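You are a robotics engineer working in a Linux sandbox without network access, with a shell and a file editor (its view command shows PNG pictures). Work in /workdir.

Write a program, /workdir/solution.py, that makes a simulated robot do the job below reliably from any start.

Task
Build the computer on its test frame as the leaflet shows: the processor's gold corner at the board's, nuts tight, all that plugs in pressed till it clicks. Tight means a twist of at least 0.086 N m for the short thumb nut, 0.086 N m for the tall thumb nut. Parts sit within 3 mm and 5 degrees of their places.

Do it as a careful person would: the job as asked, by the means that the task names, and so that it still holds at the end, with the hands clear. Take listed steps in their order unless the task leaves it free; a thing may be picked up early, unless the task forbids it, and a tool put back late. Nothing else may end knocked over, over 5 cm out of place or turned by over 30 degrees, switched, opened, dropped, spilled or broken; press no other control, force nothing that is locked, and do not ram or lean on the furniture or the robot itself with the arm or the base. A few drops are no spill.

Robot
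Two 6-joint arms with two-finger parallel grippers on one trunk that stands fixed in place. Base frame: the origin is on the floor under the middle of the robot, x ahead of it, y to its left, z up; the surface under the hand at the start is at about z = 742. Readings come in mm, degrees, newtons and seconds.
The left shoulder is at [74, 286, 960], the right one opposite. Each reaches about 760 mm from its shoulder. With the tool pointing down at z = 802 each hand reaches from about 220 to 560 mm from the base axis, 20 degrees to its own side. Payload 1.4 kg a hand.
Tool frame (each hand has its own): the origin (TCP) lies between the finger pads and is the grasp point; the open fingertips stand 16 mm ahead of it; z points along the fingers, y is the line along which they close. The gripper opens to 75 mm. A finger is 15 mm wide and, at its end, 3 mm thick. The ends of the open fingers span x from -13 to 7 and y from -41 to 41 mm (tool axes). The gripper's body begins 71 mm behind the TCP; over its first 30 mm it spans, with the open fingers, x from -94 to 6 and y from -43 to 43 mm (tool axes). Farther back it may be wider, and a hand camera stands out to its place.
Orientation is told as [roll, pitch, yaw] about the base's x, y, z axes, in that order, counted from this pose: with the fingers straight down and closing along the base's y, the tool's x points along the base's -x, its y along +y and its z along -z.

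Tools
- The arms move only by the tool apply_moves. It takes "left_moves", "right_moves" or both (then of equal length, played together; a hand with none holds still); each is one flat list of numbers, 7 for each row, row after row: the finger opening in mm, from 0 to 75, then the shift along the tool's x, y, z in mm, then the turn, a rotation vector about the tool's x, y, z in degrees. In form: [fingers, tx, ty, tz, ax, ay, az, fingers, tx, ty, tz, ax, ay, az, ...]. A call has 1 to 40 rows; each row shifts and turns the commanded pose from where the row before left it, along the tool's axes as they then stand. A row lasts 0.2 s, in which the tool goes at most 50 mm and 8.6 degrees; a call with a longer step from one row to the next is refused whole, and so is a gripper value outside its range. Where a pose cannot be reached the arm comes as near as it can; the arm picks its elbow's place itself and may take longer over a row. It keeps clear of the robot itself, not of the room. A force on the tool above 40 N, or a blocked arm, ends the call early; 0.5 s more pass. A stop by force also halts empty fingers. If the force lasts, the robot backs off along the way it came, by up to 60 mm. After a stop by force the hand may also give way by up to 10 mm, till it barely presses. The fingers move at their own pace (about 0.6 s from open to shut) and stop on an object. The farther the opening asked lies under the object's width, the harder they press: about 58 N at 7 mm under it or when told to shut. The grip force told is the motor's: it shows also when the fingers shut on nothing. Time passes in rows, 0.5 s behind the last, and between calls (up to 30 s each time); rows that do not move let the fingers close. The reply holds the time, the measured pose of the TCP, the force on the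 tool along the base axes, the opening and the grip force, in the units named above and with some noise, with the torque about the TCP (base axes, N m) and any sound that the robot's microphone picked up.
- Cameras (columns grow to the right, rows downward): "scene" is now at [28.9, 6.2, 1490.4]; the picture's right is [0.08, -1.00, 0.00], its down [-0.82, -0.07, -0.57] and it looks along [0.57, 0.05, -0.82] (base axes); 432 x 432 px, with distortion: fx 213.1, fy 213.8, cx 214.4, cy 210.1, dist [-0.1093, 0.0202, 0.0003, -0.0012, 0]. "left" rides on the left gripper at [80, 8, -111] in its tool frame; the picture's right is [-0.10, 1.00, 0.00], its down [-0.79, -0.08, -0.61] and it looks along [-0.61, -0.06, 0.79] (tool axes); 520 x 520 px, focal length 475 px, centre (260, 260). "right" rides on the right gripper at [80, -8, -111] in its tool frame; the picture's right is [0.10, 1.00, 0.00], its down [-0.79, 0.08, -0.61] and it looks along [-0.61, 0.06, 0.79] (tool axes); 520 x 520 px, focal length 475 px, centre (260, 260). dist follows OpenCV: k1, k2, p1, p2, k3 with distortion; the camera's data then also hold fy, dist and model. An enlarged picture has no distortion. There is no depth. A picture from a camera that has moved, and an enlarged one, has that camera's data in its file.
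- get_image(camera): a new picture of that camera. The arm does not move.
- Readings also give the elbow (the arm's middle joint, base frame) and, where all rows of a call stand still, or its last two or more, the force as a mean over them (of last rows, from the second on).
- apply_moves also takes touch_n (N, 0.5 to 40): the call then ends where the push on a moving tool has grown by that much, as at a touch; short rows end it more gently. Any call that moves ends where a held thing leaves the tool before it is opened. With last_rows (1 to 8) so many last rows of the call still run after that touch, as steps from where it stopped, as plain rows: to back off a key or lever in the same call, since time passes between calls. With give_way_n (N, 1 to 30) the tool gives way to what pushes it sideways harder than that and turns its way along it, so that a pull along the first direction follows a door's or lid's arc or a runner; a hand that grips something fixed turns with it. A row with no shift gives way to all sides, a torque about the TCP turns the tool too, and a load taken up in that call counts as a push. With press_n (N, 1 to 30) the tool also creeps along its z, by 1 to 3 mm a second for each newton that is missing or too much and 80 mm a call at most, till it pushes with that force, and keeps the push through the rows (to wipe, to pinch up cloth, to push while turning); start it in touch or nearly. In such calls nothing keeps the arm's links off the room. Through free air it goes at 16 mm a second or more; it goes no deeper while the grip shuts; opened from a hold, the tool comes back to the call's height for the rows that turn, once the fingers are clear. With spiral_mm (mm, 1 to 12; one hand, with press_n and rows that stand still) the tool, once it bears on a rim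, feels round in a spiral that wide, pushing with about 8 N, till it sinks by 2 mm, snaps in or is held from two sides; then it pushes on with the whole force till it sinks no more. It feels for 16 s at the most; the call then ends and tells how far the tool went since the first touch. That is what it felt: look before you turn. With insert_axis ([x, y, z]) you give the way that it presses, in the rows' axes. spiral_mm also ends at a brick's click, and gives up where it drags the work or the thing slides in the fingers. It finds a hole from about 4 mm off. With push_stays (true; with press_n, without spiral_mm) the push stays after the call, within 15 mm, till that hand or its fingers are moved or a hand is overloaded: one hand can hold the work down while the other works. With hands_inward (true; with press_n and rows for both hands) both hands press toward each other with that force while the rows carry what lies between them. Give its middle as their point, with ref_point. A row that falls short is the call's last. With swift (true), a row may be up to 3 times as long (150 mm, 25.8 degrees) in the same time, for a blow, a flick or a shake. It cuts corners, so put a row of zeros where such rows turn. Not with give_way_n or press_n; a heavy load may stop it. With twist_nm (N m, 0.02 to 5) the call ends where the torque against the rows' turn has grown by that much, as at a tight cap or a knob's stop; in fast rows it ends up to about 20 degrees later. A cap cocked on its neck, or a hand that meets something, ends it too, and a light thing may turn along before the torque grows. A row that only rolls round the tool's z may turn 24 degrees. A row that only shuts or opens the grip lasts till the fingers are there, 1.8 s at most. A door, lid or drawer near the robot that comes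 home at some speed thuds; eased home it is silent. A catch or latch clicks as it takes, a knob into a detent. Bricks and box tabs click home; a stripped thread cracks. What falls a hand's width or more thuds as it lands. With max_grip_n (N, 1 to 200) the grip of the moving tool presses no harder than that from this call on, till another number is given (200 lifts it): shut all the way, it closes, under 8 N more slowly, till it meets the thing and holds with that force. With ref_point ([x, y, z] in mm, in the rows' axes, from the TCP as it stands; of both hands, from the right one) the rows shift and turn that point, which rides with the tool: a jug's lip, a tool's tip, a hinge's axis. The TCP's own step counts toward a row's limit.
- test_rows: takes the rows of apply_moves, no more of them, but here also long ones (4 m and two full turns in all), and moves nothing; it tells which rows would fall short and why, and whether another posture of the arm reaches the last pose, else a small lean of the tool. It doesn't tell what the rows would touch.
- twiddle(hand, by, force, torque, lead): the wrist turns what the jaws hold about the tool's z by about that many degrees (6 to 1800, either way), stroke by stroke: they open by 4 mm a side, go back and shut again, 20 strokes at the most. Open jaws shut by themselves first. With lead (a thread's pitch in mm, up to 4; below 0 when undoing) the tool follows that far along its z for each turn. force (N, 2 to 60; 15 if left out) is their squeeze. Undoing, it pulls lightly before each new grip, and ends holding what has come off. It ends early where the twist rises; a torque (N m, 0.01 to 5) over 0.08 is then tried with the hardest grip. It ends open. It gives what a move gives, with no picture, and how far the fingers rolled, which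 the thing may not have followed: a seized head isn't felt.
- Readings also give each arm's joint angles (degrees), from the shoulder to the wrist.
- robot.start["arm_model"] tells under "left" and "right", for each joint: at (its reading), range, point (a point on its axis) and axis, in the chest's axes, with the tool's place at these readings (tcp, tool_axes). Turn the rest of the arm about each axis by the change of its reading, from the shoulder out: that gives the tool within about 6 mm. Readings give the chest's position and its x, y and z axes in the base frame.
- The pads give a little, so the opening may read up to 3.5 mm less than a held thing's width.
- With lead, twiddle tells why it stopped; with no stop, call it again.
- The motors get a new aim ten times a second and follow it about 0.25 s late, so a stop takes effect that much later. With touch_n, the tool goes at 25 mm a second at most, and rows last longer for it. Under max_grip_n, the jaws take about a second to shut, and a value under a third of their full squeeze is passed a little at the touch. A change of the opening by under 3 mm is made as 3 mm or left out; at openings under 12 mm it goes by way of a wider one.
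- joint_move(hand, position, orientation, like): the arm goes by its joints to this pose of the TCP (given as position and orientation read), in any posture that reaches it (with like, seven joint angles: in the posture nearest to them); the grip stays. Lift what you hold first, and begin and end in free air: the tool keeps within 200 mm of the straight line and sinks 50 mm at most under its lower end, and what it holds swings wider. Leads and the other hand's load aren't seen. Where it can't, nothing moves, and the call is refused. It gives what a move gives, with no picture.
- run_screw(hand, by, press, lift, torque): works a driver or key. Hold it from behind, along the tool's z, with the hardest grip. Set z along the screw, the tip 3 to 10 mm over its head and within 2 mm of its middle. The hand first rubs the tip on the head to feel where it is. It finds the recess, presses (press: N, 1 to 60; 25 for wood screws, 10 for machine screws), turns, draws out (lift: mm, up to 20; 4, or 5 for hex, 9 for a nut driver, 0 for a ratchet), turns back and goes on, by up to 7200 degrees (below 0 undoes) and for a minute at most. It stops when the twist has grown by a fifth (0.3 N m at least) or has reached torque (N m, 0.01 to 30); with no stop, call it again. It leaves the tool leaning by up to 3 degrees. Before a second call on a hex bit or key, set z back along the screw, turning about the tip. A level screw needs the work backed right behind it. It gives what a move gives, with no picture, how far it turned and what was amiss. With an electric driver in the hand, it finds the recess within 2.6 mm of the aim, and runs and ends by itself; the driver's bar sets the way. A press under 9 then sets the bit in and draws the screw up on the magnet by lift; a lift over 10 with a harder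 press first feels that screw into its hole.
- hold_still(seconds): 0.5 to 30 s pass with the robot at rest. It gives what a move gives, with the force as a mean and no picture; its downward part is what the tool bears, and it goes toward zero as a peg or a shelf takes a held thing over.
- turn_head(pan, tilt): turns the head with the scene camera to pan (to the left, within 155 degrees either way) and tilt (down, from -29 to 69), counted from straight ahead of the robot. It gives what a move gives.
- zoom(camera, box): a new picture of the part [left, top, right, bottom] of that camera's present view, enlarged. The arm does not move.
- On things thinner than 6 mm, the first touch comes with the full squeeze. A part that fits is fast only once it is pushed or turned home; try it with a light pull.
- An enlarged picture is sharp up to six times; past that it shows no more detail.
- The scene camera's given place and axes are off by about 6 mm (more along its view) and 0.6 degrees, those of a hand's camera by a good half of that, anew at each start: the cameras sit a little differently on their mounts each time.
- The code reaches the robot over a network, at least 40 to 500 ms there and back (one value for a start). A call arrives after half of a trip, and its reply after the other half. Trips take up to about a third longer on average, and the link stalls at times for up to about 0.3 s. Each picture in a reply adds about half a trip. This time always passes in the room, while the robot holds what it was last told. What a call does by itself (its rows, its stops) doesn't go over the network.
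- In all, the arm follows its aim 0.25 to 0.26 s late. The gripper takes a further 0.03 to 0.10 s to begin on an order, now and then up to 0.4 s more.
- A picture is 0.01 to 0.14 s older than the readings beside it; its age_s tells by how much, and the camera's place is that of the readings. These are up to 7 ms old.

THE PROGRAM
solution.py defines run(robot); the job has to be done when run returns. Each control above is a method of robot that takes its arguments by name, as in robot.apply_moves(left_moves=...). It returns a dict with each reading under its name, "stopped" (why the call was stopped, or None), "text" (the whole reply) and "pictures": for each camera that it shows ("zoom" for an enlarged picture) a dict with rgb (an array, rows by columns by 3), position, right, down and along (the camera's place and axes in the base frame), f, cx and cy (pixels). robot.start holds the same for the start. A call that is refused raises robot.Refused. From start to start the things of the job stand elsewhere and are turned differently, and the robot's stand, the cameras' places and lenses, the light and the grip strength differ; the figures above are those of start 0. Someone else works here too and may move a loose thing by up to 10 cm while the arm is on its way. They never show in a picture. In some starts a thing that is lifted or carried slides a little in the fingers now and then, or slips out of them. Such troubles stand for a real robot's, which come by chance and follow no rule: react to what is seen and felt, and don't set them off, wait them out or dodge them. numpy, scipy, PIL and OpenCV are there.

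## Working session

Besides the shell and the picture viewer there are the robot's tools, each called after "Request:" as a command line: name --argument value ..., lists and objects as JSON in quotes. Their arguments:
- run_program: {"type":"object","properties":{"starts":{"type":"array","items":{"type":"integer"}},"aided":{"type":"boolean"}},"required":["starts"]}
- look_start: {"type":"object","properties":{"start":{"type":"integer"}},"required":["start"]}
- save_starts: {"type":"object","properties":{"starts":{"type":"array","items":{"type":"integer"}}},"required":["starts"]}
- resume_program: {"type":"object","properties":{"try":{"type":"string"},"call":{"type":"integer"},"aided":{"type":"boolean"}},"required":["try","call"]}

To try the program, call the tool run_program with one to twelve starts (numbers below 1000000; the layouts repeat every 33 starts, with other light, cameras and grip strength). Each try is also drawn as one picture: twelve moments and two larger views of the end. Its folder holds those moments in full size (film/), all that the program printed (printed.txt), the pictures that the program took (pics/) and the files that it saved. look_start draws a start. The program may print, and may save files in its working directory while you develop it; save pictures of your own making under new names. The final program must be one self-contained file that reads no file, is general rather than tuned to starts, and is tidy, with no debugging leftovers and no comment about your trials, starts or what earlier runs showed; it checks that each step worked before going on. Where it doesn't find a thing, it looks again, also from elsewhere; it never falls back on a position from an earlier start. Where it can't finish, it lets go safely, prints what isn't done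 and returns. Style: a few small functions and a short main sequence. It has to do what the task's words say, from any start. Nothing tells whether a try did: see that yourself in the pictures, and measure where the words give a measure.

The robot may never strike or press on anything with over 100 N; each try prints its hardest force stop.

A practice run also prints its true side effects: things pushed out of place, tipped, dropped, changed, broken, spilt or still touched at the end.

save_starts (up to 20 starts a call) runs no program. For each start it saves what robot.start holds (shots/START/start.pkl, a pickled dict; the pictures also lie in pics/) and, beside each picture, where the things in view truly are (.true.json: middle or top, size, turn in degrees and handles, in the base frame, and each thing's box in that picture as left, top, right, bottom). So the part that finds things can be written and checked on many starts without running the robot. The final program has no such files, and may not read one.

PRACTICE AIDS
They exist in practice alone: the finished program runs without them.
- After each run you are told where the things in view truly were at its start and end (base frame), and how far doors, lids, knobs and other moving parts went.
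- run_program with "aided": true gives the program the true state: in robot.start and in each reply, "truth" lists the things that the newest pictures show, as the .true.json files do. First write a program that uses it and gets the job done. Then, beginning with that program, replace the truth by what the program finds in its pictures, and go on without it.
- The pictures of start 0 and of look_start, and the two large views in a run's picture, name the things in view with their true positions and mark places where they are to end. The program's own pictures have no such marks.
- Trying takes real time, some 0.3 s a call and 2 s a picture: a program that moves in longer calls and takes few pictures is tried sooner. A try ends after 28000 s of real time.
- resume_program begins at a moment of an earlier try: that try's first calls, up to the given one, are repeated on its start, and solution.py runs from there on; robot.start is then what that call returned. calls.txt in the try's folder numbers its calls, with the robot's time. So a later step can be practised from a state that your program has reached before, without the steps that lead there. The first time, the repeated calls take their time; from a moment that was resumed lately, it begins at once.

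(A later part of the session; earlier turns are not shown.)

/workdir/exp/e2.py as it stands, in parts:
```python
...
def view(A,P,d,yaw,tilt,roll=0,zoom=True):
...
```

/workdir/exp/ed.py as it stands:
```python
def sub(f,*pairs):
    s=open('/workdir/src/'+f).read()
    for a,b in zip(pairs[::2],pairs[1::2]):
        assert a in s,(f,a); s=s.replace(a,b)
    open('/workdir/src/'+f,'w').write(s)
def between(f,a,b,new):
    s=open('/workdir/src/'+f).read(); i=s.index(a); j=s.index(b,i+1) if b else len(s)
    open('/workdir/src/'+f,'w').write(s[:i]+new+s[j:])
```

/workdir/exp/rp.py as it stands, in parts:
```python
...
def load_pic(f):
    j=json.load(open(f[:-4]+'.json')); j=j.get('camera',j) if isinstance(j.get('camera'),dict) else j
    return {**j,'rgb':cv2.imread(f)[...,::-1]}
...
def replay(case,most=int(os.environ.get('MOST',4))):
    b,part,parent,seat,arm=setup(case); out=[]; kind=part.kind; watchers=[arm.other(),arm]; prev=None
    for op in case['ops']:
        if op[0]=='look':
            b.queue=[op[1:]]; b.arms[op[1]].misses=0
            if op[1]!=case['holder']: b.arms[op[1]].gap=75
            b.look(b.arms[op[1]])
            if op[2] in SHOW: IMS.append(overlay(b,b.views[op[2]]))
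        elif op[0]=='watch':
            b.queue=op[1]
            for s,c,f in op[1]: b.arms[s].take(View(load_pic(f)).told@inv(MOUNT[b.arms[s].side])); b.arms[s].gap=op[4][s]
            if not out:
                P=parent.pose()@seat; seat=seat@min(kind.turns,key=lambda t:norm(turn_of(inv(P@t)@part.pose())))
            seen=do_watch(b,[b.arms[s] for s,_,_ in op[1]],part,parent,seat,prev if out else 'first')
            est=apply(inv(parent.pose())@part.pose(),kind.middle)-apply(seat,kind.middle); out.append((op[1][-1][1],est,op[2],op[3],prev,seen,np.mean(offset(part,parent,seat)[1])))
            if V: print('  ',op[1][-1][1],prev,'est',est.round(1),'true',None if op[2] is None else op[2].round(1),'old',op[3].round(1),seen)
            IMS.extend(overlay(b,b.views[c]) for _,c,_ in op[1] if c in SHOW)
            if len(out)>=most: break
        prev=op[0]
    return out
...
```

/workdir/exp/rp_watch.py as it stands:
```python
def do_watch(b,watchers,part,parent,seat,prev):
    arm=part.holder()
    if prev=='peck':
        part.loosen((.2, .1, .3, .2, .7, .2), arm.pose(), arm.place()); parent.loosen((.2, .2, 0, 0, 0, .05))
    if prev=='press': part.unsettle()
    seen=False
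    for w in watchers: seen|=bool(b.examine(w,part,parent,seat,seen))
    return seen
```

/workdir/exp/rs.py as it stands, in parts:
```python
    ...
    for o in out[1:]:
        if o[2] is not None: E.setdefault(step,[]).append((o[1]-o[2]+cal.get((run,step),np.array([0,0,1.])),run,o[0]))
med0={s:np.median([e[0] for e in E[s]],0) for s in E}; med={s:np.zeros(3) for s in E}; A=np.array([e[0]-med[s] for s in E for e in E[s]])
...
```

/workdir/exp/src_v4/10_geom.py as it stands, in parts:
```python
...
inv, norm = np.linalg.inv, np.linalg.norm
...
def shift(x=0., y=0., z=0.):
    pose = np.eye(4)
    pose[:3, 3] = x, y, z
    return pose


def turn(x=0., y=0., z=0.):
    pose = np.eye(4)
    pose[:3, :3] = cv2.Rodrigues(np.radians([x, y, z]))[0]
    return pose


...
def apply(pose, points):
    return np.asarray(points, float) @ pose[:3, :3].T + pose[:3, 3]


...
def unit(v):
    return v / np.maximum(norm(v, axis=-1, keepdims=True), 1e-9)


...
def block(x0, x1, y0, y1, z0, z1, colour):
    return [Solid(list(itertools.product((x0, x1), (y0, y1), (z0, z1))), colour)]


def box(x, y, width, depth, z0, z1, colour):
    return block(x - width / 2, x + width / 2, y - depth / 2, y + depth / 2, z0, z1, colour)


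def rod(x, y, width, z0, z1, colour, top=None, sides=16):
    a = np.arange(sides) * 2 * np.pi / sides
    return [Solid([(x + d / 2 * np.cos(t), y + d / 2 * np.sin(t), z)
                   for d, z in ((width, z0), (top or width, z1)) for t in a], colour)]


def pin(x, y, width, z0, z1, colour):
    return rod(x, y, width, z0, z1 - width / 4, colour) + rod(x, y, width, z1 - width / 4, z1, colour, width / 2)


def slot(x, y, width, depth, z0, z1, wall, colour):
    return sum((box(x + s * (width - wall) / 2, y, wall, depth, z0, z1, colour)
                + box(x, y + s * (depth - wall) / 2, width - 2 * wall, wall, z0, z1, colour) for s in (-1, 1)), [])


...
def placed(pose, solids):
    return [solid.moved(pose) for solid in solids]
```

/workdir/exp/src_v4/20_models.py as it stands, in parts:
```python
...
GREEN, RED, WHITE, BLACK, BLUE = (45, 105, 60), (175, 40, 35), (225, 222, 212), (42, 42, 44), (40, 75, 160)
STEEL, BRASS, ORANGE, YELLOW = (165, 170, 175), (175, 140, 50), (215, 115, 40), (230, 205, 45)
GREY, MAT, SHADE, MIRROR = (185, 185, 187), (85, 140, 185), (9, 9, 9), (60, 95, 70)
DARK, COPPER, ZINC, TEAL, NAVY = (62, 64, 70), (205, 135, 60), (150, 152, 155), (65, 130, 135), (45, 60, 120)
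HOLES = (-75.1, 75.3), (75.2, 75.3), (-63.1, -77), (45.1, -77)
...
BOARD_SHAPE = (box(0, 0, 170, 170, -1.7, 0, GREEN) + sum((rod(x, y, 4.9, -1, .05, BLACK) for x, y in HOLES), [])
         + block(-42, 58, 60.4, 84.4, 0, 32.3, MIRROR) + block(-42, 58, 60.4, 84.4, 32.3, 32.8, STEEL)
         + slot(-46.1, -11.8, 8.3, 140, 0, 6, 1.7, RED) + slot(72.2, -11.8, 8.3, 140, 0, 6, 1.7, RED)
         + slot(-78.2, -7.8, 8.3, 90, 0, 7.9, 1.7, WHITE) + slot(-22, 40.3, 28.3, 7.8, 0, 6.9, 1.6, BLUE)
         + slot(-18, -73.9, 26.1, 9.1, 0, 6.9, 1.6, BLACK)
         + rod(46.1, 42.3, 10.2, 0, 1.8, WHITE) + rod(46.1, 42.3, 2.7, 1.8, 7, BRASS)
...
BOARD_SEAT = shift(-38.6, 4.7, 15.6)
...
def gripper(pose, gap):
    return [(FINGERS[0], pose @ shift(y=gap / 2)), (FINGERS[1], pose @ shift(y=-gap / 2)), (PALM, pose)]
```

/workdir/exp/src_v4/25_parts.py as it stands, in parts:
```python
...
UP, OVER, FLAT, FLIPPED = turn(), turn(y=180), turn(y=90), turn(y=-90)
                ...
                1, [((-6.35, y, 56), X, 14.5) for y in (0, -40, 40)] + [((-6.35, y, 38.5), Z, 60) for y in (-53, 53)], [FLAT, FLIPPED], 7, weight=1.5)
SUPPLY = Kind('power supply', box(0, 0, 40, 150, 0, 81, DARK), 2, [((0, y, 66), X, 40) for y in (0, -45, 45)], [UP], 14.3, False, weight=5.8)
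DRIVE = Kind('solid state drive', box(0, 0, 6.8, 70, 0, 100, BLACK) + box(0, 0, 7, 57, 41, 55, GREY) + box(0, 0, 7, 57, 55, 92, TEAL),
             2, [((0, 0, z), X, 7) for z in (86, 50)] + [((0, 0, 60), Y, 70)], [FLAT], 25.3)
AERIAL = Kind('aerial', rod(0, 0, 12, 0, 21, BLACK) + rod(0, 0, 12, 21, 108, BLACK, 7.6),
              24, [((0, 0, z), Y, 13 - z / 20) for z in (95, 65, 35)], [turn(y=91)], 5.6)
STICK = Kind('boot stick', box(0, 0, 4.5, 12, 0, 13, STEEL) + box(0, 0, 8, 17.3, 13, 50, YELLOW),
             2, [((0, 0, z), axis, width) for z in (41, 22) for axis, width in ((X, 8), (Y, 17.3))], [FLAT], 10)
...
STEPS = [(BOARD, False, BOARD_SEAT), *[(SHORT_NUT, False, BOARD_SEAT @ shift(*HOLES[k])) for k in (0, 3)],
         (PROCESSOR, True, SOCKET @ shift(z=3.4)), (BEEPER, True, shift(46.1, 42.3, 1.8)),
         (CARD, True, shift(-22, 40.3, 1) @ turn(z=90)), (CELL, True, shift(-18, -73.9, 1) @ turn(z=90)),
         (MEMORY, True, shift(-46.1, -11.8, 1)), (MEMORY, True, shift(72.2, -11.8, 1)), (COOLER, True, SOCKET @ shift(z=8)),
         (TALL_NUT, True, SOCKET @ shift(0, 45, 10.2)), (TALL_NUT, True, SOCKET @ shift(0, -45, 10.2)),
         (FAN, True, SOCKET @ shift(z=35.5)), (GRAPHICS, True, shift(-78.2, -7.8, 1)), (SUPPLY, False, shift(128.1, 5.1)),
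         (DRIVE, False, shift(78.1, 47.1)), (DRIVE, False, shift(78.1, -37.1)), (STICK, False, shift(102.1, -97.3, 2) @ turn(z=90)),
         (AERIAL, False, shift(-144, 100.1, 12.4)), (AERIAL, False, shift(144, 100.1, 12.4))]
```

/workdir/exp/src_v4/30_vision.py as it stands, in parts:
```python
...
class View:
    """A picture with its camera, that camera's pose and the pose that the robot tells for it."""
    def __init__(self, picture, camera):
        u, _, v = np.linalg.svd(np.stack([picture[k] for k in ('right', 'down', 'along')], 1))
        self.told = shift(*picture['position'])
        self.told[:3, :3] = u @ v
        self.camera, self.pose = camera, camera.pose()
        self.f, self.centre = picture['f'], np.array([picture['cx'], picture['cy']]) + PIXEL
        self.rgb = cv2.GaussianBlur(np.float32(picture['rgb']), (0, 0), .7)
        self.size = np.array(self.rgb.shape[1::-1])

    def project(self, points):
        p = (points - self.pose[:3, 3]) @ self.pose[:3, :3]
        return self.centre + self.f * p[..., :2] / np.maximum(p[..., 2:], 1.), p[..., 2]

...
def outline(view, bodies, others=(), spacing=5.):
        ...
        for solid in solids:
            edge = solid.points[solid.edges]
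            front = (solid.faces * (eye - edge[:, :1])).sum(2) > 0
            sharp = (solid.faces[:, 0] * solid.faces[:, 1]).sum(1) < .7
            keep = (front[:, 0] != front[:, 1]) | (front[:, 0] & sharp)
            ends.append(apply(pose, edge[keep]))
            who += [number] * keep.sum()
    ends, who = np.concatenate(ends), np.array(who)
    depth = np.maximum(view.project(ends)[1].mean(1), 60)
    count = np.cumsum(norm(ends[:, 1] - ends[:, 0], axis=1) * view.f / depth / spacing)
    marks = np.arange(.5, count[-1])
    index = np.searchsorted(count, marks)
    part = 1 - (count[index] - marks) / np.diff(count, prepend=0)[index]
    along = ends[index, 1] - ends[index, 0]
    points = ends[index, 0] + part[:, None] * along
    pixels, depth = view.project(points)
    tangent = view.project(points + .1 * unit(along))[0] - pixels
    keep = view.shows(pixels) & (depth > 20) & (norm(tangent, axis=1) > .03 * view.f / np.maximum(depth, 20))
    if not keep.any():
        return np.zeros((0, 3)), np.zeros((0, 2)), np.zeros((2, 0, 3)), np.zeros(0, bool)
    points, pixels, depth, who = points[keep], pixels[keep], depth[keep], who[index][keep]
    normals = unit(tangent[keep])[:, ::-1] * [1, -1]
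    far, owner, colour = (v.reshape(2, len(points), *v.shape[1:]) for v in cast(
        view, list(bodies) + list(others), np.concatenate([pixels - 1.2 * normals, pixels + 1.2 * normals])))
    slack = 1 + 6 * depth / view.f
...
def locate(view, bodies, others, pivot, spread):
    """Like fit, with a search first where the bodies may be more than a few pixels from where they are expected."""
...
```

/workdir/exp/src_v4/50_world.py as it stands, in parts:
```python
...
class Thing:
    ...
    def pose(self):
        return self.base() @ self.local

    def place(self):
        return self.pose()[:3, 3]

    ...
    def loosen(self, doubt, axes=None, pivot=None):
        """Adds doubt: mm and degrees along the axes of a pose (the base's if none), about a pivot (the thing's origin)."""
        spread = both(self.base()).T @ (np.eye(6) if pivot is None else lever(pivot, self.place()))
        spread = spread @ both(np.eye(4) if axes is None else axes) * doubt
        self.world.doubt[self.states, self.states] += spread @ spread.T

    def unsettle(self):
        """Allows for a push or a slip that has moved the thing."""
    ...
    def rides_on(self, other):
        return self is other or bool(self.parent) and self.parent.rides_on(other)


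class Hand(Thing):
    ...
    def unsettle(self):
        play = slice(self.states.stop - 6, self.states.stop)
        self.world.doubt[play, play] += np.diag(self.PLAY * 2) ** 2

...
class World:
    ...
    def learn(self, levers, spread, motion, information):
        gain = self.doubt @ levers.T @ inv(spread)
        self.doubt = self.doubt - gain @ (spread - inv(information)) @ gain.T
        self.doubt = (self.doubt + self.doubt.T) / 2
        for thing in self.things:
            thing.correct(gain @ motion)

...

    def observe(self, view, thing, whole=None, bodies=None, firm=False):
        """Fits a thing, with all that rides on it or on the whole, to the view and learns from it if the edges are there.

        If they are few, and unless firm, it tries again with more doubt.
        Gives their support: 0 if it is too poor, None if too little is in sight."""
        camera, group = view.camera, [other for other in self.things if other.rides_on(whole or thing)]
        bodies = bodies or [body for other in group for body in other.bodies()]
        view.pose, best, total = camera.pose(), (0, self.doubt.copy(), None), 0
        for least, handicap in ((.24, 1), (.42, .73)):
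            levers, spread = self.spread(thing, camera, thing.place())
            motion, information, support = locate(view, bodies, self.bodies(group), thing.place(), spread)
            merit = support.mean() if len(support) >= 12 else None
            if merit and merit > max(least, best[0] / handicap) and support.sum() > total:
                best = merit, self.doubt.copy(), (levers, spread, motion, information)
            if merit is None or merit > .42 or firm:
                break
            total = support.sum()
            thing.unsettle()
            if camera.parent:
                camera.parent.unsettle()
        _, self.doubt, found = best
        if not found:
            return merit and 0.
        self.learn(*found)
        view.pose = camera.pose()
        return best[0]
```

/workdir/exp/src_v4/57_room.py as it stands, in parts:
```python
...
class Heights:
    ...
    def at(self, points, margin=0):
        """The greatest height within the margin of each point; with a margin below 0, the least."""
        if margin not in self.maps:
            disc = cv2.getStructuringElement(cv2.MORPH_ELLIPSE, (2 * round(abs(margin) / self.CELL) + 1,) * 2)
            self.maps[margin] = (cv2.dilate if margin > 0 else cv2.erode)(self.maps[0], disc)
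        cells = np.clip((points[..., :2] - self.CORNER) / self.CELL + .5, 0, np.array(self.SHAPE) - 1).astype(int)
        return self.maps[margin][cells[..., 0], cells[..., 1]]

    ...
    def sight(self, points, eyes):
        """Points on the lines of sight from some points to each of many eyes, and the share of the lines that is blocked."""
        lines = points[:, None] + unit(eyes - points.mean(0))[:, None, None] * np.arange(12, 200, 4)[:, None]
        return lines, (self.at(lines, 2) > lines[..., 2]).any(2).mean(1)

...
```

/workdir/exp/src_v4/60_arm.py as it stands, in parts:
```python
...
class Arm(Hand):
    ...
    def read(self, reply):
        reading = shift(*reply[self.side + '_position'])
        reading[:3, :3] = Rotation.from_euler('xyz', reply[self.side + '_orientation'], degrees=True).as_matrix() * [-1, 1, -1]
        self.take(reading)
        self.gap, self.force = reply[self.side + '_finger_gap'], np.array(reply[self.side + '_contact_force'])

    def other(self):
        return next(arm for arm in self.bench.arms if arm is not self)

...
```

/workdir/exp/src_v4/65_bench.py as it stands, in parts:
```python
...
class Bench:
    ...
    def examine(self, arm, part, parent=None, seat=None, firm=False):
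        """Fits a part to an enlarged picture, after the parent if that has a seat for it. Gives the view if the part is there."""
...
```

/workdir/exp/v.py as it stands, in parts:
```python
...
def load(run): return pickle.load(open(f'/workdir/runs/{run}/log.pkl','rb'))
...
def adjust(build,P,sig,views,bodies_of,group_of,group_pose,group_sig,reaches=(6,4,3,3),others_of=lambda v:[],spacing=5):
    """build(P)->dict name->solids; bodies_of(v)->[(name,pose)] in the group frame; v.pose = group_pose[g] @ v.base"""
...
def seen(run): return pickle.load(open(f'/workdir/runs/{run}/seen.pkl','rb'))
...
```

```bash
cd /workdir; cat > /tmp/e.py <<'E'
exec(open('/workdir/exp/ed.py').read())
sub('25_parts',"(SUPPLY, False, shift(128.1, 5.1)),","(SUPPLY, False, shift(128.1, 5.1, 1.8)),",
 "(DRIVE, False, shift(78.1, 47.1)), (DRIVE, False, shift(78.1, -37.1))","(DRIVE, False, shift(78.1, 47.1, 2)), (DRIVE, False, shift(78.1, -37.1, 2))",
 "shift(-144, 100.1, 12.4)), (AERIAL, False, shift(144, 100.1, 12.4))","shift(-144, 100.1, 14)), (AERIAL, False, shift(144, 100.1, 14))",
 "[UP], 14.3, False","[UP], 12.5, False","[FLAT], 25.3)","[FLAT], 23.3)")
sub('30_vision',"""    depth = np.maximum(view.project(ends)[1].mean(1), 60)
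    count = np.cumsum(norm(ends[:, 1] - ends[:, 0], axis=1) * view.f / depth / spacing)
""","""    depth, span = np.maximum(view.project(ends)[1].mean(1), 60), ends[:, 1] - ends[:, 0]
    count = np.cumsum((norm(np.cross(span, unit(ends.mean(1) - view.pose[:3, 3])), axis=1) + .1 * norm(span, axis=1)) * view.f / depth / spacing)
""","    along = ends[index, 1] - ends[index, 0]\n    points = ends[index, 0] + part[:, None] * along\n","    points = ends[index, 0] + part[:, None] * span[index]\n","unit(along))[0] - pixels","unit(span[index]))[0] - pixels",
 "self.camera, self.pose = camera, camera.pose()","self.camera, self.pose, self.placed = camera, camera.pose(), False")
between('50_world',"    def observe(self","\n\n# -----" if 0 else "        return best[0]\n",'''    def observe(self, view, thing, whole=None, bodies=None, least=.24):
        """Fits a thing, with all that rides on it or on the whole, to the view and learns from it if the edges are there.

        If they are few, or a hand holds the thing, it tries again with more doubt.
        Gives their support: 0 if it is too poor, None if too little is in sight."""
        camera, group = view.camera, [other for other in self.things if other.rides_on(whole or thing)]
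        bodies = bodies or [body for other in group for body in other.bodies()]
        view.pose, best, total = camera.pose(), (0, self.doubt.copy(), None), 0
        corners = np.concatenate([apply(pose, solid.box) for solids, pose in bodies for solid in solids])
        depth = np.r_[DEPTH * (corners.mean(0) - camera.place()) / norm(np.ptp(corners, axis=0)), 0, 0, 0]
        for bar in (least, least + SECOND):
            levers, spread = self.spread(thing, camera, thing.place())
            spread += np.outer(depth, depth)
            motion, information, support = locate(view, bodies, self.bodies(group), thing.place(), spread)
            merit = support.mean() if len(support) >= 12 else None
            if merit and merit > max(bar, best[0] + BETTER) and support.sum() > total:
                best = merit, self.doubt.copy(), (levers, spread, motion, information)
            if merit is None or merit > .42 and not isinstance(thing.parent, Hand):
                break
            total = support.sum()
            thing.unsettle()
            if camera.parent and not view.placed:
                camera.parent.unsettle()
        _, self.doubt, found = best
        if not found:
            return merit and 0.
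        self.learn(*found)
        view.pose, view.placed = camera.pose(), True
''')
E
cat exp/ed.py
```

```text
def sub(f,*pairs):
    s=open('/workdir/src/'+f).read()
    for a,b in zip(pairs[::2],pairs[1::2]):
        assert a in s,(f,a); s=s.replace(a,b)
    open('/workdir/src/'+f,'w').write(s)
def between(f,a,b,new):
    s=open('/workdir/src/'+f).read(); i=s.index(a); j=s.index(b,i+1) if b else len(s)
    open('/workdir/src/'+f,'w').write(s[:i]+new+s[j:])
```

```bash
cd /workdir; python - <<'E'
s=open('/tmp/e.py').read().replace("'25_parts'","'25_parts.py'").replace("'30_vision'","'30_vision.py'").replace("'50_world'","'50_world.py'")
s+='''
sub('50_world.py',"self.loosen((3, .3, 3, 1, 12, 1)","self.loosen((SLIDE, .3, SLIDE, 1, 12, 1)","class World:","DEPTH, SECOND, BETTER, SLIDE, LEAST = .5, .1, .04, 4.5, .17\\n\\n\\nclass World:")
sub('65_bench.py',"seat=None, firm=False):","seat=None):","""        if parent:
            self.world.observe(view, parent, self.frame, firm=firm)
        return view if self.world.observe(view, part, firm=firm) else None""","""        if parent and self.world.observe(view, parent, self.frame, least=LEAST) == 0:
            arm.unsettle()
        return view if self.world.observe(view, part) else None""")
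sub('85_fit.py',"bench.examine(watcher, part, parent, seat, seen)","bench.examine(watcher, part, parent, seat)")
'''
exec(s)
E
sed -i 's/b.examine(w,part,parent,seat,seen)/b.examine(w,part,parent,seat)/' exp/rp_watch.py
cat >> exp/rp_watch.py <<'E'
exec(os.environ.get('P',''))
E
python - <<'E'
# the recorded truths and estimates were against the old seats
import re
s=open('/workdir/exp/rp.py').read()
s=s.replace("out.append((op[1][-1][1],est,op[2],","est=est+Z*{14:1.8,15:2,16:2,18:1.6,19:1.6}.get(case['step'],0); out.append((op[1][-1][1],est,op[2],")
open('/workdir/exp/rp.py','w').write(s)
s=open('/workdir/exp/rs.py').read()
s=s.replace("(o[1]-o[2]+cal.get((run,step),np.array([0,0,1.])),run,o[0])","(o[1]-o[2]+cal.get((run,step),np.array([0,0,1.]))-(np.array([0,0,{14:1.8,15:2,16:2,18:1.6,19:1.6}.get(step,0)]) if (run,step) in cal else 0),run,o[0])")
open('/workdir/exp/rs.py','w').write(s)
E
python exp/rs.py base m; V=1 MOST=3 python exp/rp.py t 025_start18:7 025_start18:18 025_start18:19 025_start14:16 025_start14:15 025_start2:15 025_start2:18 023_start11:18 023_start11:16 2>&1 | cut -c1-130
```

```text
n 334 time 715 xy50/90/99 [0.99, 3.11, 5.74] z [0.9, 2.65, 5.7]
medians {0: [0.1, -0.5, -0.4], 1: [-0.3, 0.9, 0.3], 2: [0.5, 0.3, 0.2], 3: [-0.4, 0.0, -0.4], 4: [-0.4, -0.3, 0.1], 5: [-0.2, 0.0, -0.6], 7: [0.1, -0.3, -1.3], 8: [0.1, 0.2, -1.2], 9: [0.2, -0.3, 0.1], 10: [0.1, 0.1, -0.0], 11: [0.1, 0.1, 0.0], 12: [-0.1, -0.6, -0.7], 13: [-0.0, 0.2, 0.2], 14: [0.5, -0.3, -1.7], 15: [0.2, 0.8, -1.4], 16: [-0.6, 0.1, -2.1], 17: [-0.2, 0.3, -1.0], 18: [0.3, -0.3, 3.2], 19: [0.2, -0.1, 0.5]}
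33 bad: 5/19:0@135[1.  2.4 0.7] 3/11:1@214[3.  1.4 1.7] 5/14:9@772[-1.   2.3 -0.6] 5/18:14@1049[ 0.4 -0.5 -2.6] 3/10:14@1007[ 1.7 -1.5 -1.5] 3/11:14@1005[ 0.7 -0.8 -2.8] 5/19:14@944[-0.7  0.2 -3.1] 3/2:14@1021[-2.4  0.9 -1.9] 5/14:15@1228[ 0.  -4.2  0.5] 5/18:15@1082[-1.3  4.6 -2.2] 3/10:15@1040[ 0.   1.1 -2.2] 3/11:15@1037[ 1.1  0.1 -2.1] 5/2:15@1330[2.5 2.5 1.4] 5/19:15@976[-0.4  0.2 -2.2] 3/2:15@1056[-0.8 -0.4 -2.8] 3/3:15@1184[ 0.4 -0.7 -2.2] 5/14:16@1435[-2.5 -1.9 -4.2] 5/18:16@1168[-0.5  3.4 -3.7] 3/10:16@1109[ 0.5  1.7 -2. ] 3/11:16@1110[-0.8  4.8 -1.9] 5/2:16@1389[-1.  -1.1 -2.7] 5/19:16@1006[ 0.3  0.  -2. ] 3/2:16@1117[ 0.4 -1.1 -2. ] 3/3:16@1253[-0.3  2.2 -3.4] 5/18:18@1286[ 0.1 -0.2  3.9] 3/11:18@1312[-0.9  7.2  3.2] 5/2:18@1586[ 0.2 -0.2  4.3] 5/19:18@1078[0.8 0.2 3. ] 3/2:18@1228[-2.2 -0.5  4.2] 3/3:18@1323[-1.3 -2.1 -0.2] 5/18:19@1331[2.9 1.2 5.6] 3/11:19@1346[-2.8 -0.3 -1.1] 5/19:19@1108[-2.5 -0.3  1.6]
big 1855 none 3 zero 204 [0.25, 0.29, 0.41, 0.53]
parts 1112 none 0 zero 55 [0.27, 0.33, 0.47, 0.63]
025_start18 7 memory module
   605 look est [ 1.9  0.6 26.5] true [ 0.9  2.6 24. ] old [ 1.8  0.8 27.8] True
   608 watch est [-1.1  3.6  9.8] true [-1.   3.6  7. ] old [-0.4  2.3 10.6] True
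   613 peck est [-0.1  0.7  6.4] true [-1.1  2.6  5. ] old [0.3 1.1 8.1] True
025_start18 18 aerial
   1228 look est [ 1.  -2.2 20.7] true [ 1.  -3.6 20.7] old [-0.3 -2.  28.7] True
   1231 watch est [-1.3 -1.4  7.1] true [-1.  -1.5  7.7] old [-0.9  0.2 14.4] True
   1237 peck est [-1.8 -0.8  8.6] true [ 0.  -1.5  7.7] old [-0.5  0.  13.2] True
025_start18 19 aerial
   1325 look est [ 1.8  0.8 27.6] true [ 2.1  1.4 27.7] old [ 0.8  0.6 29.5] True
   1328 watch est [0.6 1.  6.5] true [1.1 2.4 7.7] old [-0.4  1.   8.8] True
   1331 peck est [1.  0.5 1.5] true [0.1 1.4 2.7] old [0.9 0.4 3.9] True
025_start14 16 solid state drive
   1254 look est [-4.1 -8.4 40.4] true [-4.9  1.  45.1] old [-4.1 -6.9 43.7] True
   1257 watch est [ 0.5 -0.7 25.4] true [-0.8  7.6 29.1] old [ 0.1  0.1 28.1] True
   1260 peck est [ 0.9 -2.8 22.9] true [ 0.5  5.8 27.1] old [-0.  -1.3 25.3] True
025_start14 15 solid state drive
   1221 look est [-8.4  0.5 47.5] true [-9.   3.  49.1] old [-8.2  1.7 47.6] True
   1224 watch est [-1.7 -1.3 30.9] true [-1.6  1.  33.1] old [-0.9 -0.6 31.1] True
   1228 peck est [-0.6 -0.4 18.8] true [-0.6  1.2 20.1] old [-0.1 -0.  18.3] True
025_start2 15 solid state drive
   1102 look est [-3.7  0.1 41.5] true [-4.  -0.3 44.1] old [-2.7  0.6 43.1] True
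   1105 watch est [-1.  -0.7 30.7] true [-1.9 -1.1 34.1] old [-0.5 -0.1 32.8] True
   1110 peck est [-1.7 -0.1 24. ] true [-2.  -0.1 27.1] old [-1.1  0.7 25.8] True
025_start2 18 aerial
   1530 look est [-5.9  3.1 30.9] true [-0.4  3.4 24.8] old [-4.   3.6 30.6] True
   1533 watch est [-1.1  0.  10.7] true [ 2.  -0.3  6.8] old [-2.4  0.6 12.5] True
   1537 peck est [-2.3 -0.3  9. ] true [ 2.  -0.3  2.8] old [-1.8 -0.1  7.9] True
023_start11 18 aerial
   1195 look est [ -3.9 -10.6  24.1] true [ 1.3 -9.  24.8] old [-0.5 -9.8 25.2] True
   1198 watch est [-10.5  -8.7   9.8] true [ 1.2 -5.   9.8] old [-9.2 -8.7 10.4] True
   1202 peck est [ 17.8   1.9 -13.1] true [ 16.9   2.6 -10.2] old [ 11.    1.5 -11.1] True
023_start11 16 solid state drive
   1104 look est [ 11.7 -11.4  43.5] true [ 12.3 -12.7  45.1] old [ 11.7 -10.8  44. ] True
   1107 watch est [ 1.5 -0.4 30.9] true [ 1.9 -3.1 31.1] old [ 1.1 -1.2 30.1] True
   1110 peck est [-0.3  1.2 24.5] true [-0.1 -2.2 25.1] old [-0.4  0.5 23.8] True
```

```bash
cd /workdir; python - <<'E'
import pickle
for run in ('025_start19','023_start10','023_start3','025_start18'):
    T=pickle.load(open(f'runs/{run}/seen.pkl','rb'))['truth']
    print(run,[(n[:9],ts[0][1]['centre'][2],ts[-1][1]['centre'][2],ts[-1][1]['size'][2]) for n,ts in T.items()])
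print(T['test frame'][-1]); print(T['aerial'][0]); print(T['aerial'][-1])
E
grep -n "frame\|supply\|aerial\|drive\|stick" runs/025_start19/printed.txt | head
```

```text
025_start19 [('test fram', 758.0, 758.0, 33.0), ('main boar', 779.0, 779.0, 35.0), ('processor', 758.0, 769.0, 4.0), ('finned co', 765.0, 789.0, 35.0), ('power sup', 788.0, 790.0, 81.0), ('short thu', 752.0, 774.0, 20.0), ('tall thum', 751.0, 795.0, 42.0), ('memory mo', 766.0, 783.0, 37.0), ('solid sta', 798.0, 800.0, 100.0), ('aerial', 802.0, 816.0, 108.0), ('graphics ', 782.0, 799.0, 69.0), ('cooler fa', 755.0, 807.0, 15.0)]
023_start10 [('test fram', 758.0, 758.0, 33.0), ('main boar', 779.0, 779.0, 35.0), ('processor', 758.0, 769.0, 4.0), ('finned co', 759.0, 789.0, 35.0), ('power sup', 788.0, 790.0, 81.0), ('short thu', 755.0, 774.0, 20.0), ('tall thum', 752.0, 795.0, 42.0), ('memory mo', 766.0, 783.0, 37.0), ('solid sta', 798.0, 800.0, 100.0), ('aerial', 802.0, 816.0, 108.0), ('graphics ', 782.0, 799.0, 69.0), ('cooler fa', 755.0, 807.0, 15.0), ('boot stic', 773.0, 775.0, 50.0), ('clock cel', 758.0, 774.0, 20.0), ('wireless ', 779.0, 779.0, 30.0), ('beeper', 774.0, 774.0, 16.0)]
023_start3 [('test fram', 758.0, 758.0, 33.0), ('main boar', 779.0, 779.0, 35.0), ('processor', 758.0, 769.0, 4.0), ('finned co', 765.0, 789.0, 35.0), ('power sup', 788.0, 790.0, 81.0), ('short thu', 750.0, 774.0, 20.0), ('tall thum', 755.0, 795.0, 42.0), ('memory mo', 766.0, 783.0, 37.0), ('solid sta', 798.0, 800.0, 100.0), ('aerial', 802.0, 816.0, 108.0), ('graphics ', 782.0, 799.0, 69.0), ('cooler fa', 749.0, 749.0, 15.0)]
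025_start18 [('test fram', 758.0, 758.0, 33.0), ('main boar', 779.0, 779.0, 35.0), ('processor', 758.0, 769.0, 4.0), ('finned co', 765.0, 789.0, 35.0), ('power sup', 788.0, 790.0, 81.0), ('short thu', 750.0, 774.0, 20.0), ('tall thum', 748.0, 795.0, 42.0), ('memory mo', 766.0, 783.0, 37.0), ('solid sta', 798.0, 800.0, 100.0), ('aerial', 802.0, 816.0, 108.0), ('graphics ', 782.0, 799.0, 69.0), ('cooler fa', 755.0, 807.0, 15.0)]
(1339, {'name': 'test frame', 'centre': [373.0, -31.0, 758.0], 'size': [310.0, 220.0, 33.0], 'yaw': -89.0, 'tilt': 0, 'foot_top_z': [742.0, 775.0]})
(1, {'name': 'aerial', 'centre': [533.0, -337.0, 802.0], 'size': [12.0, 12.0, 108.0], 'yaw': -90.0, 'tilt': 0, 'foot_top_z': [748.0, 856.0]})
(1339, {'name': 'aerial', 'centre': [477.0, -170.0, 816.0], 'size': [12.0, 12.0, 108.0], 'yaw': -43.0, 'tilt': 0, 'foot_top_z': [762.0, 870.0]})
```

```bash
cd /workdir; cat > exp/ba.py <<'E'
__name__='x'; exec(open('/workdir/exp/rp.py').read())
def build(P):
    g=type('g',(),P); B=shift(g.bx,g.by,g.bz)
    fr=(block(g.x0,g.x1,g.y0,g.y1,-g.th,0,(150,150,158))
     +placed(shift(g.bx,g.by),sum((rod(x,y,8.4,0,g.bz-1.7,BRASS)+pin(x,y,3.9,g.bz-1.7,g.bz+top,BRASS) for (x,y),top in zip(HOLES,(7.3,3,3,7.3))),[]))
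     +sum((rod(x,g.ay,g.ad,0,g.ah,BRASS)+pin(x,g.ay,g.pd,g.ah,g.ph,BRASS) for x in(g.ax0,g.ax1)),[])
     +slot(g.dx,g.dy0,g.dw,g.dl,0,g.dh,g.dt,ORANGE)+slot(g.dx,g.dy1,g.dw,g.dl,0,g.dh,g.dt,ORANGE)
     +slot(g.sx,g.sy,g.sw,g.sl,0,g.sh,g.st,(20,20,20))+slot(g.ux,g.uy,g.uw,g.ul,0,g.uh,g.ut,BLUE)
     +rod(68,-97.3,15.7,0,g.k0,BLACK)+rod(68,-97.3,10.8,g.k0,g.k1,GREY))
    dr=box(0,0,g.Dw,g.Dl,0,g.Dh,BLACK)+box(0,0,g.Dw+.2,g.Ll,g.L0,g.L1,GREY)+box(0,0,g.Dw+.2,g.Ll,g.L1,g.L2,TEAL)
    ae=rod(0,0,g.Ad,0,g.A1,BLACK)+rod(0,0,g.Ad,g.A1,108,BLACK,g.At)
    M=dict(frame=fr,board=placed(B,BOARD_SHAPE),s14=placed(shift(g.sx,g.sy,g.sz),box(0,0,g.Sw,g.Sl,0,81,DARK)),s15=placed(shift(g.dx,g.dy1,g.dz),dr),s16=placed(shift(g.dx,g.dy0,g.dz),dr),
      s17=placed(shift(g.ux,g.uy,g.uz)@turn(z=90),STICK.solids),s18=placed(shift(g.ax0,g.ay,g.az),ae),s19=placed(shift(g.ax1,g.ay,g.az),ae))
    for i in(1,2): M['s%d'%i]=placed(B@inv(BOARD_SEAT)@STEPS[i][2],SHORT_NUT.solids)
    for i in range(3,14): M['s%d'%i]=placed(B@shift(z=P['z%d'%i])@STEPS[i][2],STEPS[i][0].solids)
    return M
P=dict(x0=-153.5,x1=153.5,y0=-109.85,y1=109.85,th=3,bx=-38.6,by=4.7,bz=15.6,ay=100.1,ad=10.6,ah=12.4,pd=5.9,ph=19.5,ax0=-144,ax1=144,dx=78.1,dy0=-37.1,dy1=47.1,dw=14.1,dl=77.3,dh=25.3,dt=1.8,
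 sx=128.1,sy=5.1,sw=47.6,sl=157.6,sh=14.3,st=3.2,ux=102.1,uy=-97.3,uw=22.7,ul=14.7,uh=12,ut=4,k0=8.3,k1=9.7,Dw=6.8,Dl=70,Dh=100,Ll=57,L0=41,L1=55,L2=92,Ad=12,A1=21,At=7.6,sz=.8,Sw=40,Sl=150,dz=1,uz=1,az=13.2)|{'z%d'%i:0. for i in range(3,14)}
P={k:float(v) for k,v in P.items()}
if os.path.exists('/tmp/baP.pkl'): P.update(pickle.load(open('/tmp/baP.pkl','rb')))
views=[]; gp={}; rnd=np.random.default_rng(int(sys.argv[1]))
for run in ('025_start19','023_start10','023_start3','023_start11','025_start18','023_start2','022_start1','022_start5'):
    S=seen(run)['seen']; at={}
    for e in S: at.setdefault(e['call'],[]).append(e)
    for case in pickle.load(open(f'/workdir/exp/ins/{run}.pkl','rb')):
        if 0<case['step']<13 and rnd.random()>.15: continue
        st=pickle.load(open(f"/workdir/runs/{run}/state_{case['step']}.pkl",'rb'))
        pics=[o[1:] for o in case['ops'][:2] if o[0]=='look']+[z for o in case['ops'] if o[0]=='watch' for z in o[1]][:2]
        for s,c,f in pics:
            es=[e for e in at[c] if e['name'] in('frame','main board') and (e['support'] or 0)>.3]
            if not es or rnd.random()>.55: continue
            e=es[0]; F=inv(dict(e['poses'])['frame']); v=View(load_pic(f)); v.base=np.eye(4); v.key=(run,c); gp[v.key]=F@e['camera']
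            v.others=[(s_,F@p) for H,g in e['hands'] for s_,p in gripper(H,g)]+[(SHAPES[n],F@p) for i,(n,p) in enumerate(e['poses']) if i==case['index']]
            on=[i for i in range(1,case['step']) if any(n==STEPS[i][0].name and norm(apply(F@p,STEPS[i][0].middle)-apply((BOARD_SEAT if STEPS[i][1] else np.eye(4))@STEPS[i][2],STEPS[i][0].middle))<4 for n,p in e['poses'])]
            v.names=['frame']+['board']*(case['step']>0)+['s%d'%i for i in on]; views.append(v)
print(len(views))
P,tot=adjust(build,P,lambda k:0 if k in('Dh',) else 1.5,views,lambda v:[(n,np.eye(4)) for n in v.names],lambda v:v.key,gp,(2,2,2,.4,.4,.4),reaches=(6,4,3),others_of=lambda v:v.others,spacing=6)
pickle.dump(P,open('/tmp/baP%s.pkl'%sys.argv[1],'wb'))
E
export OMP_NUM_THREADS=1 OPENBLAS_NUM_THREADS=1; time (python exp/ba.py 1 > /tmp/ba1.log 2>&1 & python exp/ba.py 2 > /tmp/ba2.log 2>&1; wait); sed 's/([0-9.]*)//g' /tmp/ba1.log /tmp/ba2.log
```

```text
187
support 0.441 support 0.453 support 0.458 
x0=-153.13 x1=152.25 y0=-109.86 y1=109.70 th=2.76 bx=-38.66 by=4.45 bz=14.61 ay=100.13 ad=10.08 ah=11.94 pd=5.85 ph=19.10 ax0=-143.58 ax1=144.13 dx=78.07 dy0=-37.09 dy1=47.07 dw=14.20 dl=77.33 dh=25.41 dt=1.76 sx=128.08 sy=4.93 sw=47.69 sl=157.46 sh=14.38 st=2.41 ux=102.11 uy=-97.27 uw=22.64 ul=15.25 uh=12.03 ut=4.16 k0=8.29 k1=10.04 Dw=6.24 Dl=69.66 Ll=56.55 L0=39.67 L1=54.20 L2=92.19 Ad=11.85 A1=21.14 At=7.76 sz=-0.02 Sw=40.04 Sl=149.37 dz=0.18 uz=0.26 az=12.24 z3=0.03 z4=-0.02 z5=0.71 z6=-1.32 z7=-1.42 z8=0.99 z9=-0.38 z10=0.04 z11=0.01 z12=-0.09 z13=-0.52
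171
support 0.444 support 0.457 support 0.461 
x0=-153.24 x1=156.11 y0=-109.91 y1=109.58 th=2.65 bx=-38.76 by=4.33 bz=14.63 ay=99.98 ad=10.20 ah=12.08 pd=5.91 ph=19.16 ax0=-143.60 ax1=143.99 dx=78.03 dy0=-37.08 dy1=46.95 dw=14.19 dl=77.33 dh=25.43 dt=1.83 sx=128.01 sy=4.91 sw=47.77 sl=157.24 sh=14.37 st=2.41 ux=101.98 uy=-97.25 uw=22.54 ul=15.22 uh=11.95 ut=4.20 k0=8.19 k1=9.98 Dw=6.25 Dl=69.69 Ll=56.50 L0=39.49 L1=54.08 L2=92.04 Ad=11.96 A1=21.10 At=7.82 sz=-0.03 Sw=40.24 Sl=149.29 dz=0.38 uz=0.42 az=12.28 z3=0.09 z4=0.04 z5=0.73 z6=-1.36 z7=-1.37 z8=1.03 z9=0.23 z10=0.05 z11=0.07 z12=-0.13 z13=-0.64
real	0m50.553s
user	1m28.077s
sys	0m2.925s
```

```bash
cd /workdir; python - <<'E'
import pickle
P=pickle.load(open('/tmp/baP2.pkl','rb')); P.update(bz=14.,x1=156.3,z7=0.,z8=0.,z6=-.5,z13=0.,Dw=6.8); pickle.dump(P,open('/tmp/baP.pkl','wb'))
s=open('exp/ba.py').read()
s=s.replace("    return M\nP=","""    ram=box(0,0,1.3,g.Rl,0,g.R0,BRASS)+box(0,0,g.Rw,g.Rl,g.R0,g.R1,RED)+box(0,0,g.Rw,g.Rk,g.R1,g.R2,WHITE)
    for i in(7,8): M['s%d'%i]=placed(B@STEPS[i][2],ram)
    M['s13']=placed(B@STEPS[13][2],box(0,0,1.8,g.Gl,g.G0,g.G1,NAVY)+block(g.Gx,-.9,-g.Gk,g.Gk,g.G2,g.G3,DARK)+box(0,0,1.7,84,0,g.G0,BRASS)+box(-7.35,0,4.2,99,g.G3,g.G3+.1,(100,180,235)))
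    M['s5']=placed(B@STEPS[5][2],box(0,0,1.7,22,0,7,BRASS)+box(0,0,1.7,22,7,g.C1,BLUE)+box(0,0,3.3,g.Cl,g.C2,g.C3,GREY))
    return M
P=""").replace("P={k:float","P|=dict(Rl=132.2,R0=7,Rw=5.9,R1=34,Rk=120,R2=37,Gl=130.4,G0=8,G1=69,Gx=-13.6,Gk=60.3,G2=10,G3=66.6,C1=28.7,Cl=18,C2=11.3,C3=24.5)\nP={k:float").replace("reaches=(6,4,3)","reaches=(4,4,3,3,3)")
open('exp/ba.py','w').write(s)
E
export OMP_NUM_THREADS=1 OPENBLAS_NUM_THREADS=1; time (python exp/ba.py 3 > /tmp/ba1.log 2>&1 & python exp/ba.py 4 > /tmp/ba2.log 2>&1; wait); sed 's/([0-9.]*)//g' /tmp/ba1.log /tmp/ba2.log
```

```text
168
support 0.450 support 0.473 support 0.476 support 0.478 support 0.479 
x0=-153.46 x1=156.86 y0=-109.90 y1=109.68 th=2.54 bx=-38.84 by=4.32 bz=14.68 ay=99.98 ad=10.06 ah=12.18 pd=5.87 ph=19.39 ax0=-143.68 ax1=143.87 dx=78.13 dy0=-37.06 dy1=46.99 dw=14.29 dl=77.33 dh=25.52 dt=1.82 sx=127.96 sy=4.89 sw=47.55 sl=157.33 sh=14.52 st=1.74 ux=102.14 uy=-97.31 uw=22.65 ul=15.26 uh=12.17 ut=4.23 k0=8.33 k1=10.03 Dw=6.30 Dl=69.49 Ll=56.46 L0=39.74 L1=54.29 L2=92.33 Ad=10.74 A1=20.98 At=8.18 sz=0.07 Sw=39.96 Sl=149.04 dz=0.26 uz=0.12 az=11.72 z3=-0.58 z4=0.06 z5=0.73 z6=-1.11 z7=0.00 z8=0.00 z9=0.04 z10=0.28 z11=0.26 z12=0.10 z13=0.00 Rl=132.60 R0=5.97 Rw=6.06 R1=32.10 Rk=120.24 R2=35.63 Gl=129.69 G0=8.61 G1=68.26 Gx=-13.80 Gk=59.95 G2=8.00 G3=66.09 C1=29.04 Cl=18.21 C2=9.97 C3=24.26
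152
support 0.458 support 0.481 support 0.486 support 0.486 support 0.486 
x0=-153.59 x1=156.02 y0=-109.75 y1=109.76 th=2.39 bx=-38.87 by=4.44 bz=14.65 ay=100.12 ad=10.16 ah=11.98 pd=5.85 ph=19.14 ax0=-143.90 ax1=143.99 dx=78.09 dy0=-37.04 dy1=47.09 dw=14.25 dl=77.39 dh=25.35 dt=1.79 sx=128.15 sy=4.93 sw=47.77 sl=157.46 sh=14.28 st=2.48 ux=102.09 uy=-97.30 uw=22.58 ul=15.26 uh=11.91 ut=4.22 k0=8.14 k1=9.82 Dw=6.43 Dl=69.70 Ll=56.46 L0=39.71 L1=54.26 L2=92.23 Ad=11.64 A1=21.28 At=8.10 sz=-0.16 Sw=40.10 Sl=149.22 dz=0.18 uz=0.21 az=12.26 z3=-0.14 z4=-0.00 z5=0.73 z6=-1.18 z7=0.00 z8=0.00 z9=-0.12 z10=0.18 z11=0.24 z12=-0.32 z13=0.00 Rl=132.63 R0=5.99 Rw=6.05 R1=32.13 Rk=120.28 R2=35.63 Gl=129.79 G0=9.42 G1=68.09 Gx=-13.59 Gk=59.72 G2=12.48 G3=65.96 C1=29.10 Cl=18.19 C2=9.96 C3=24.30
real	1m11.400s
user	2m7.129s
sys	0m3.428s
```

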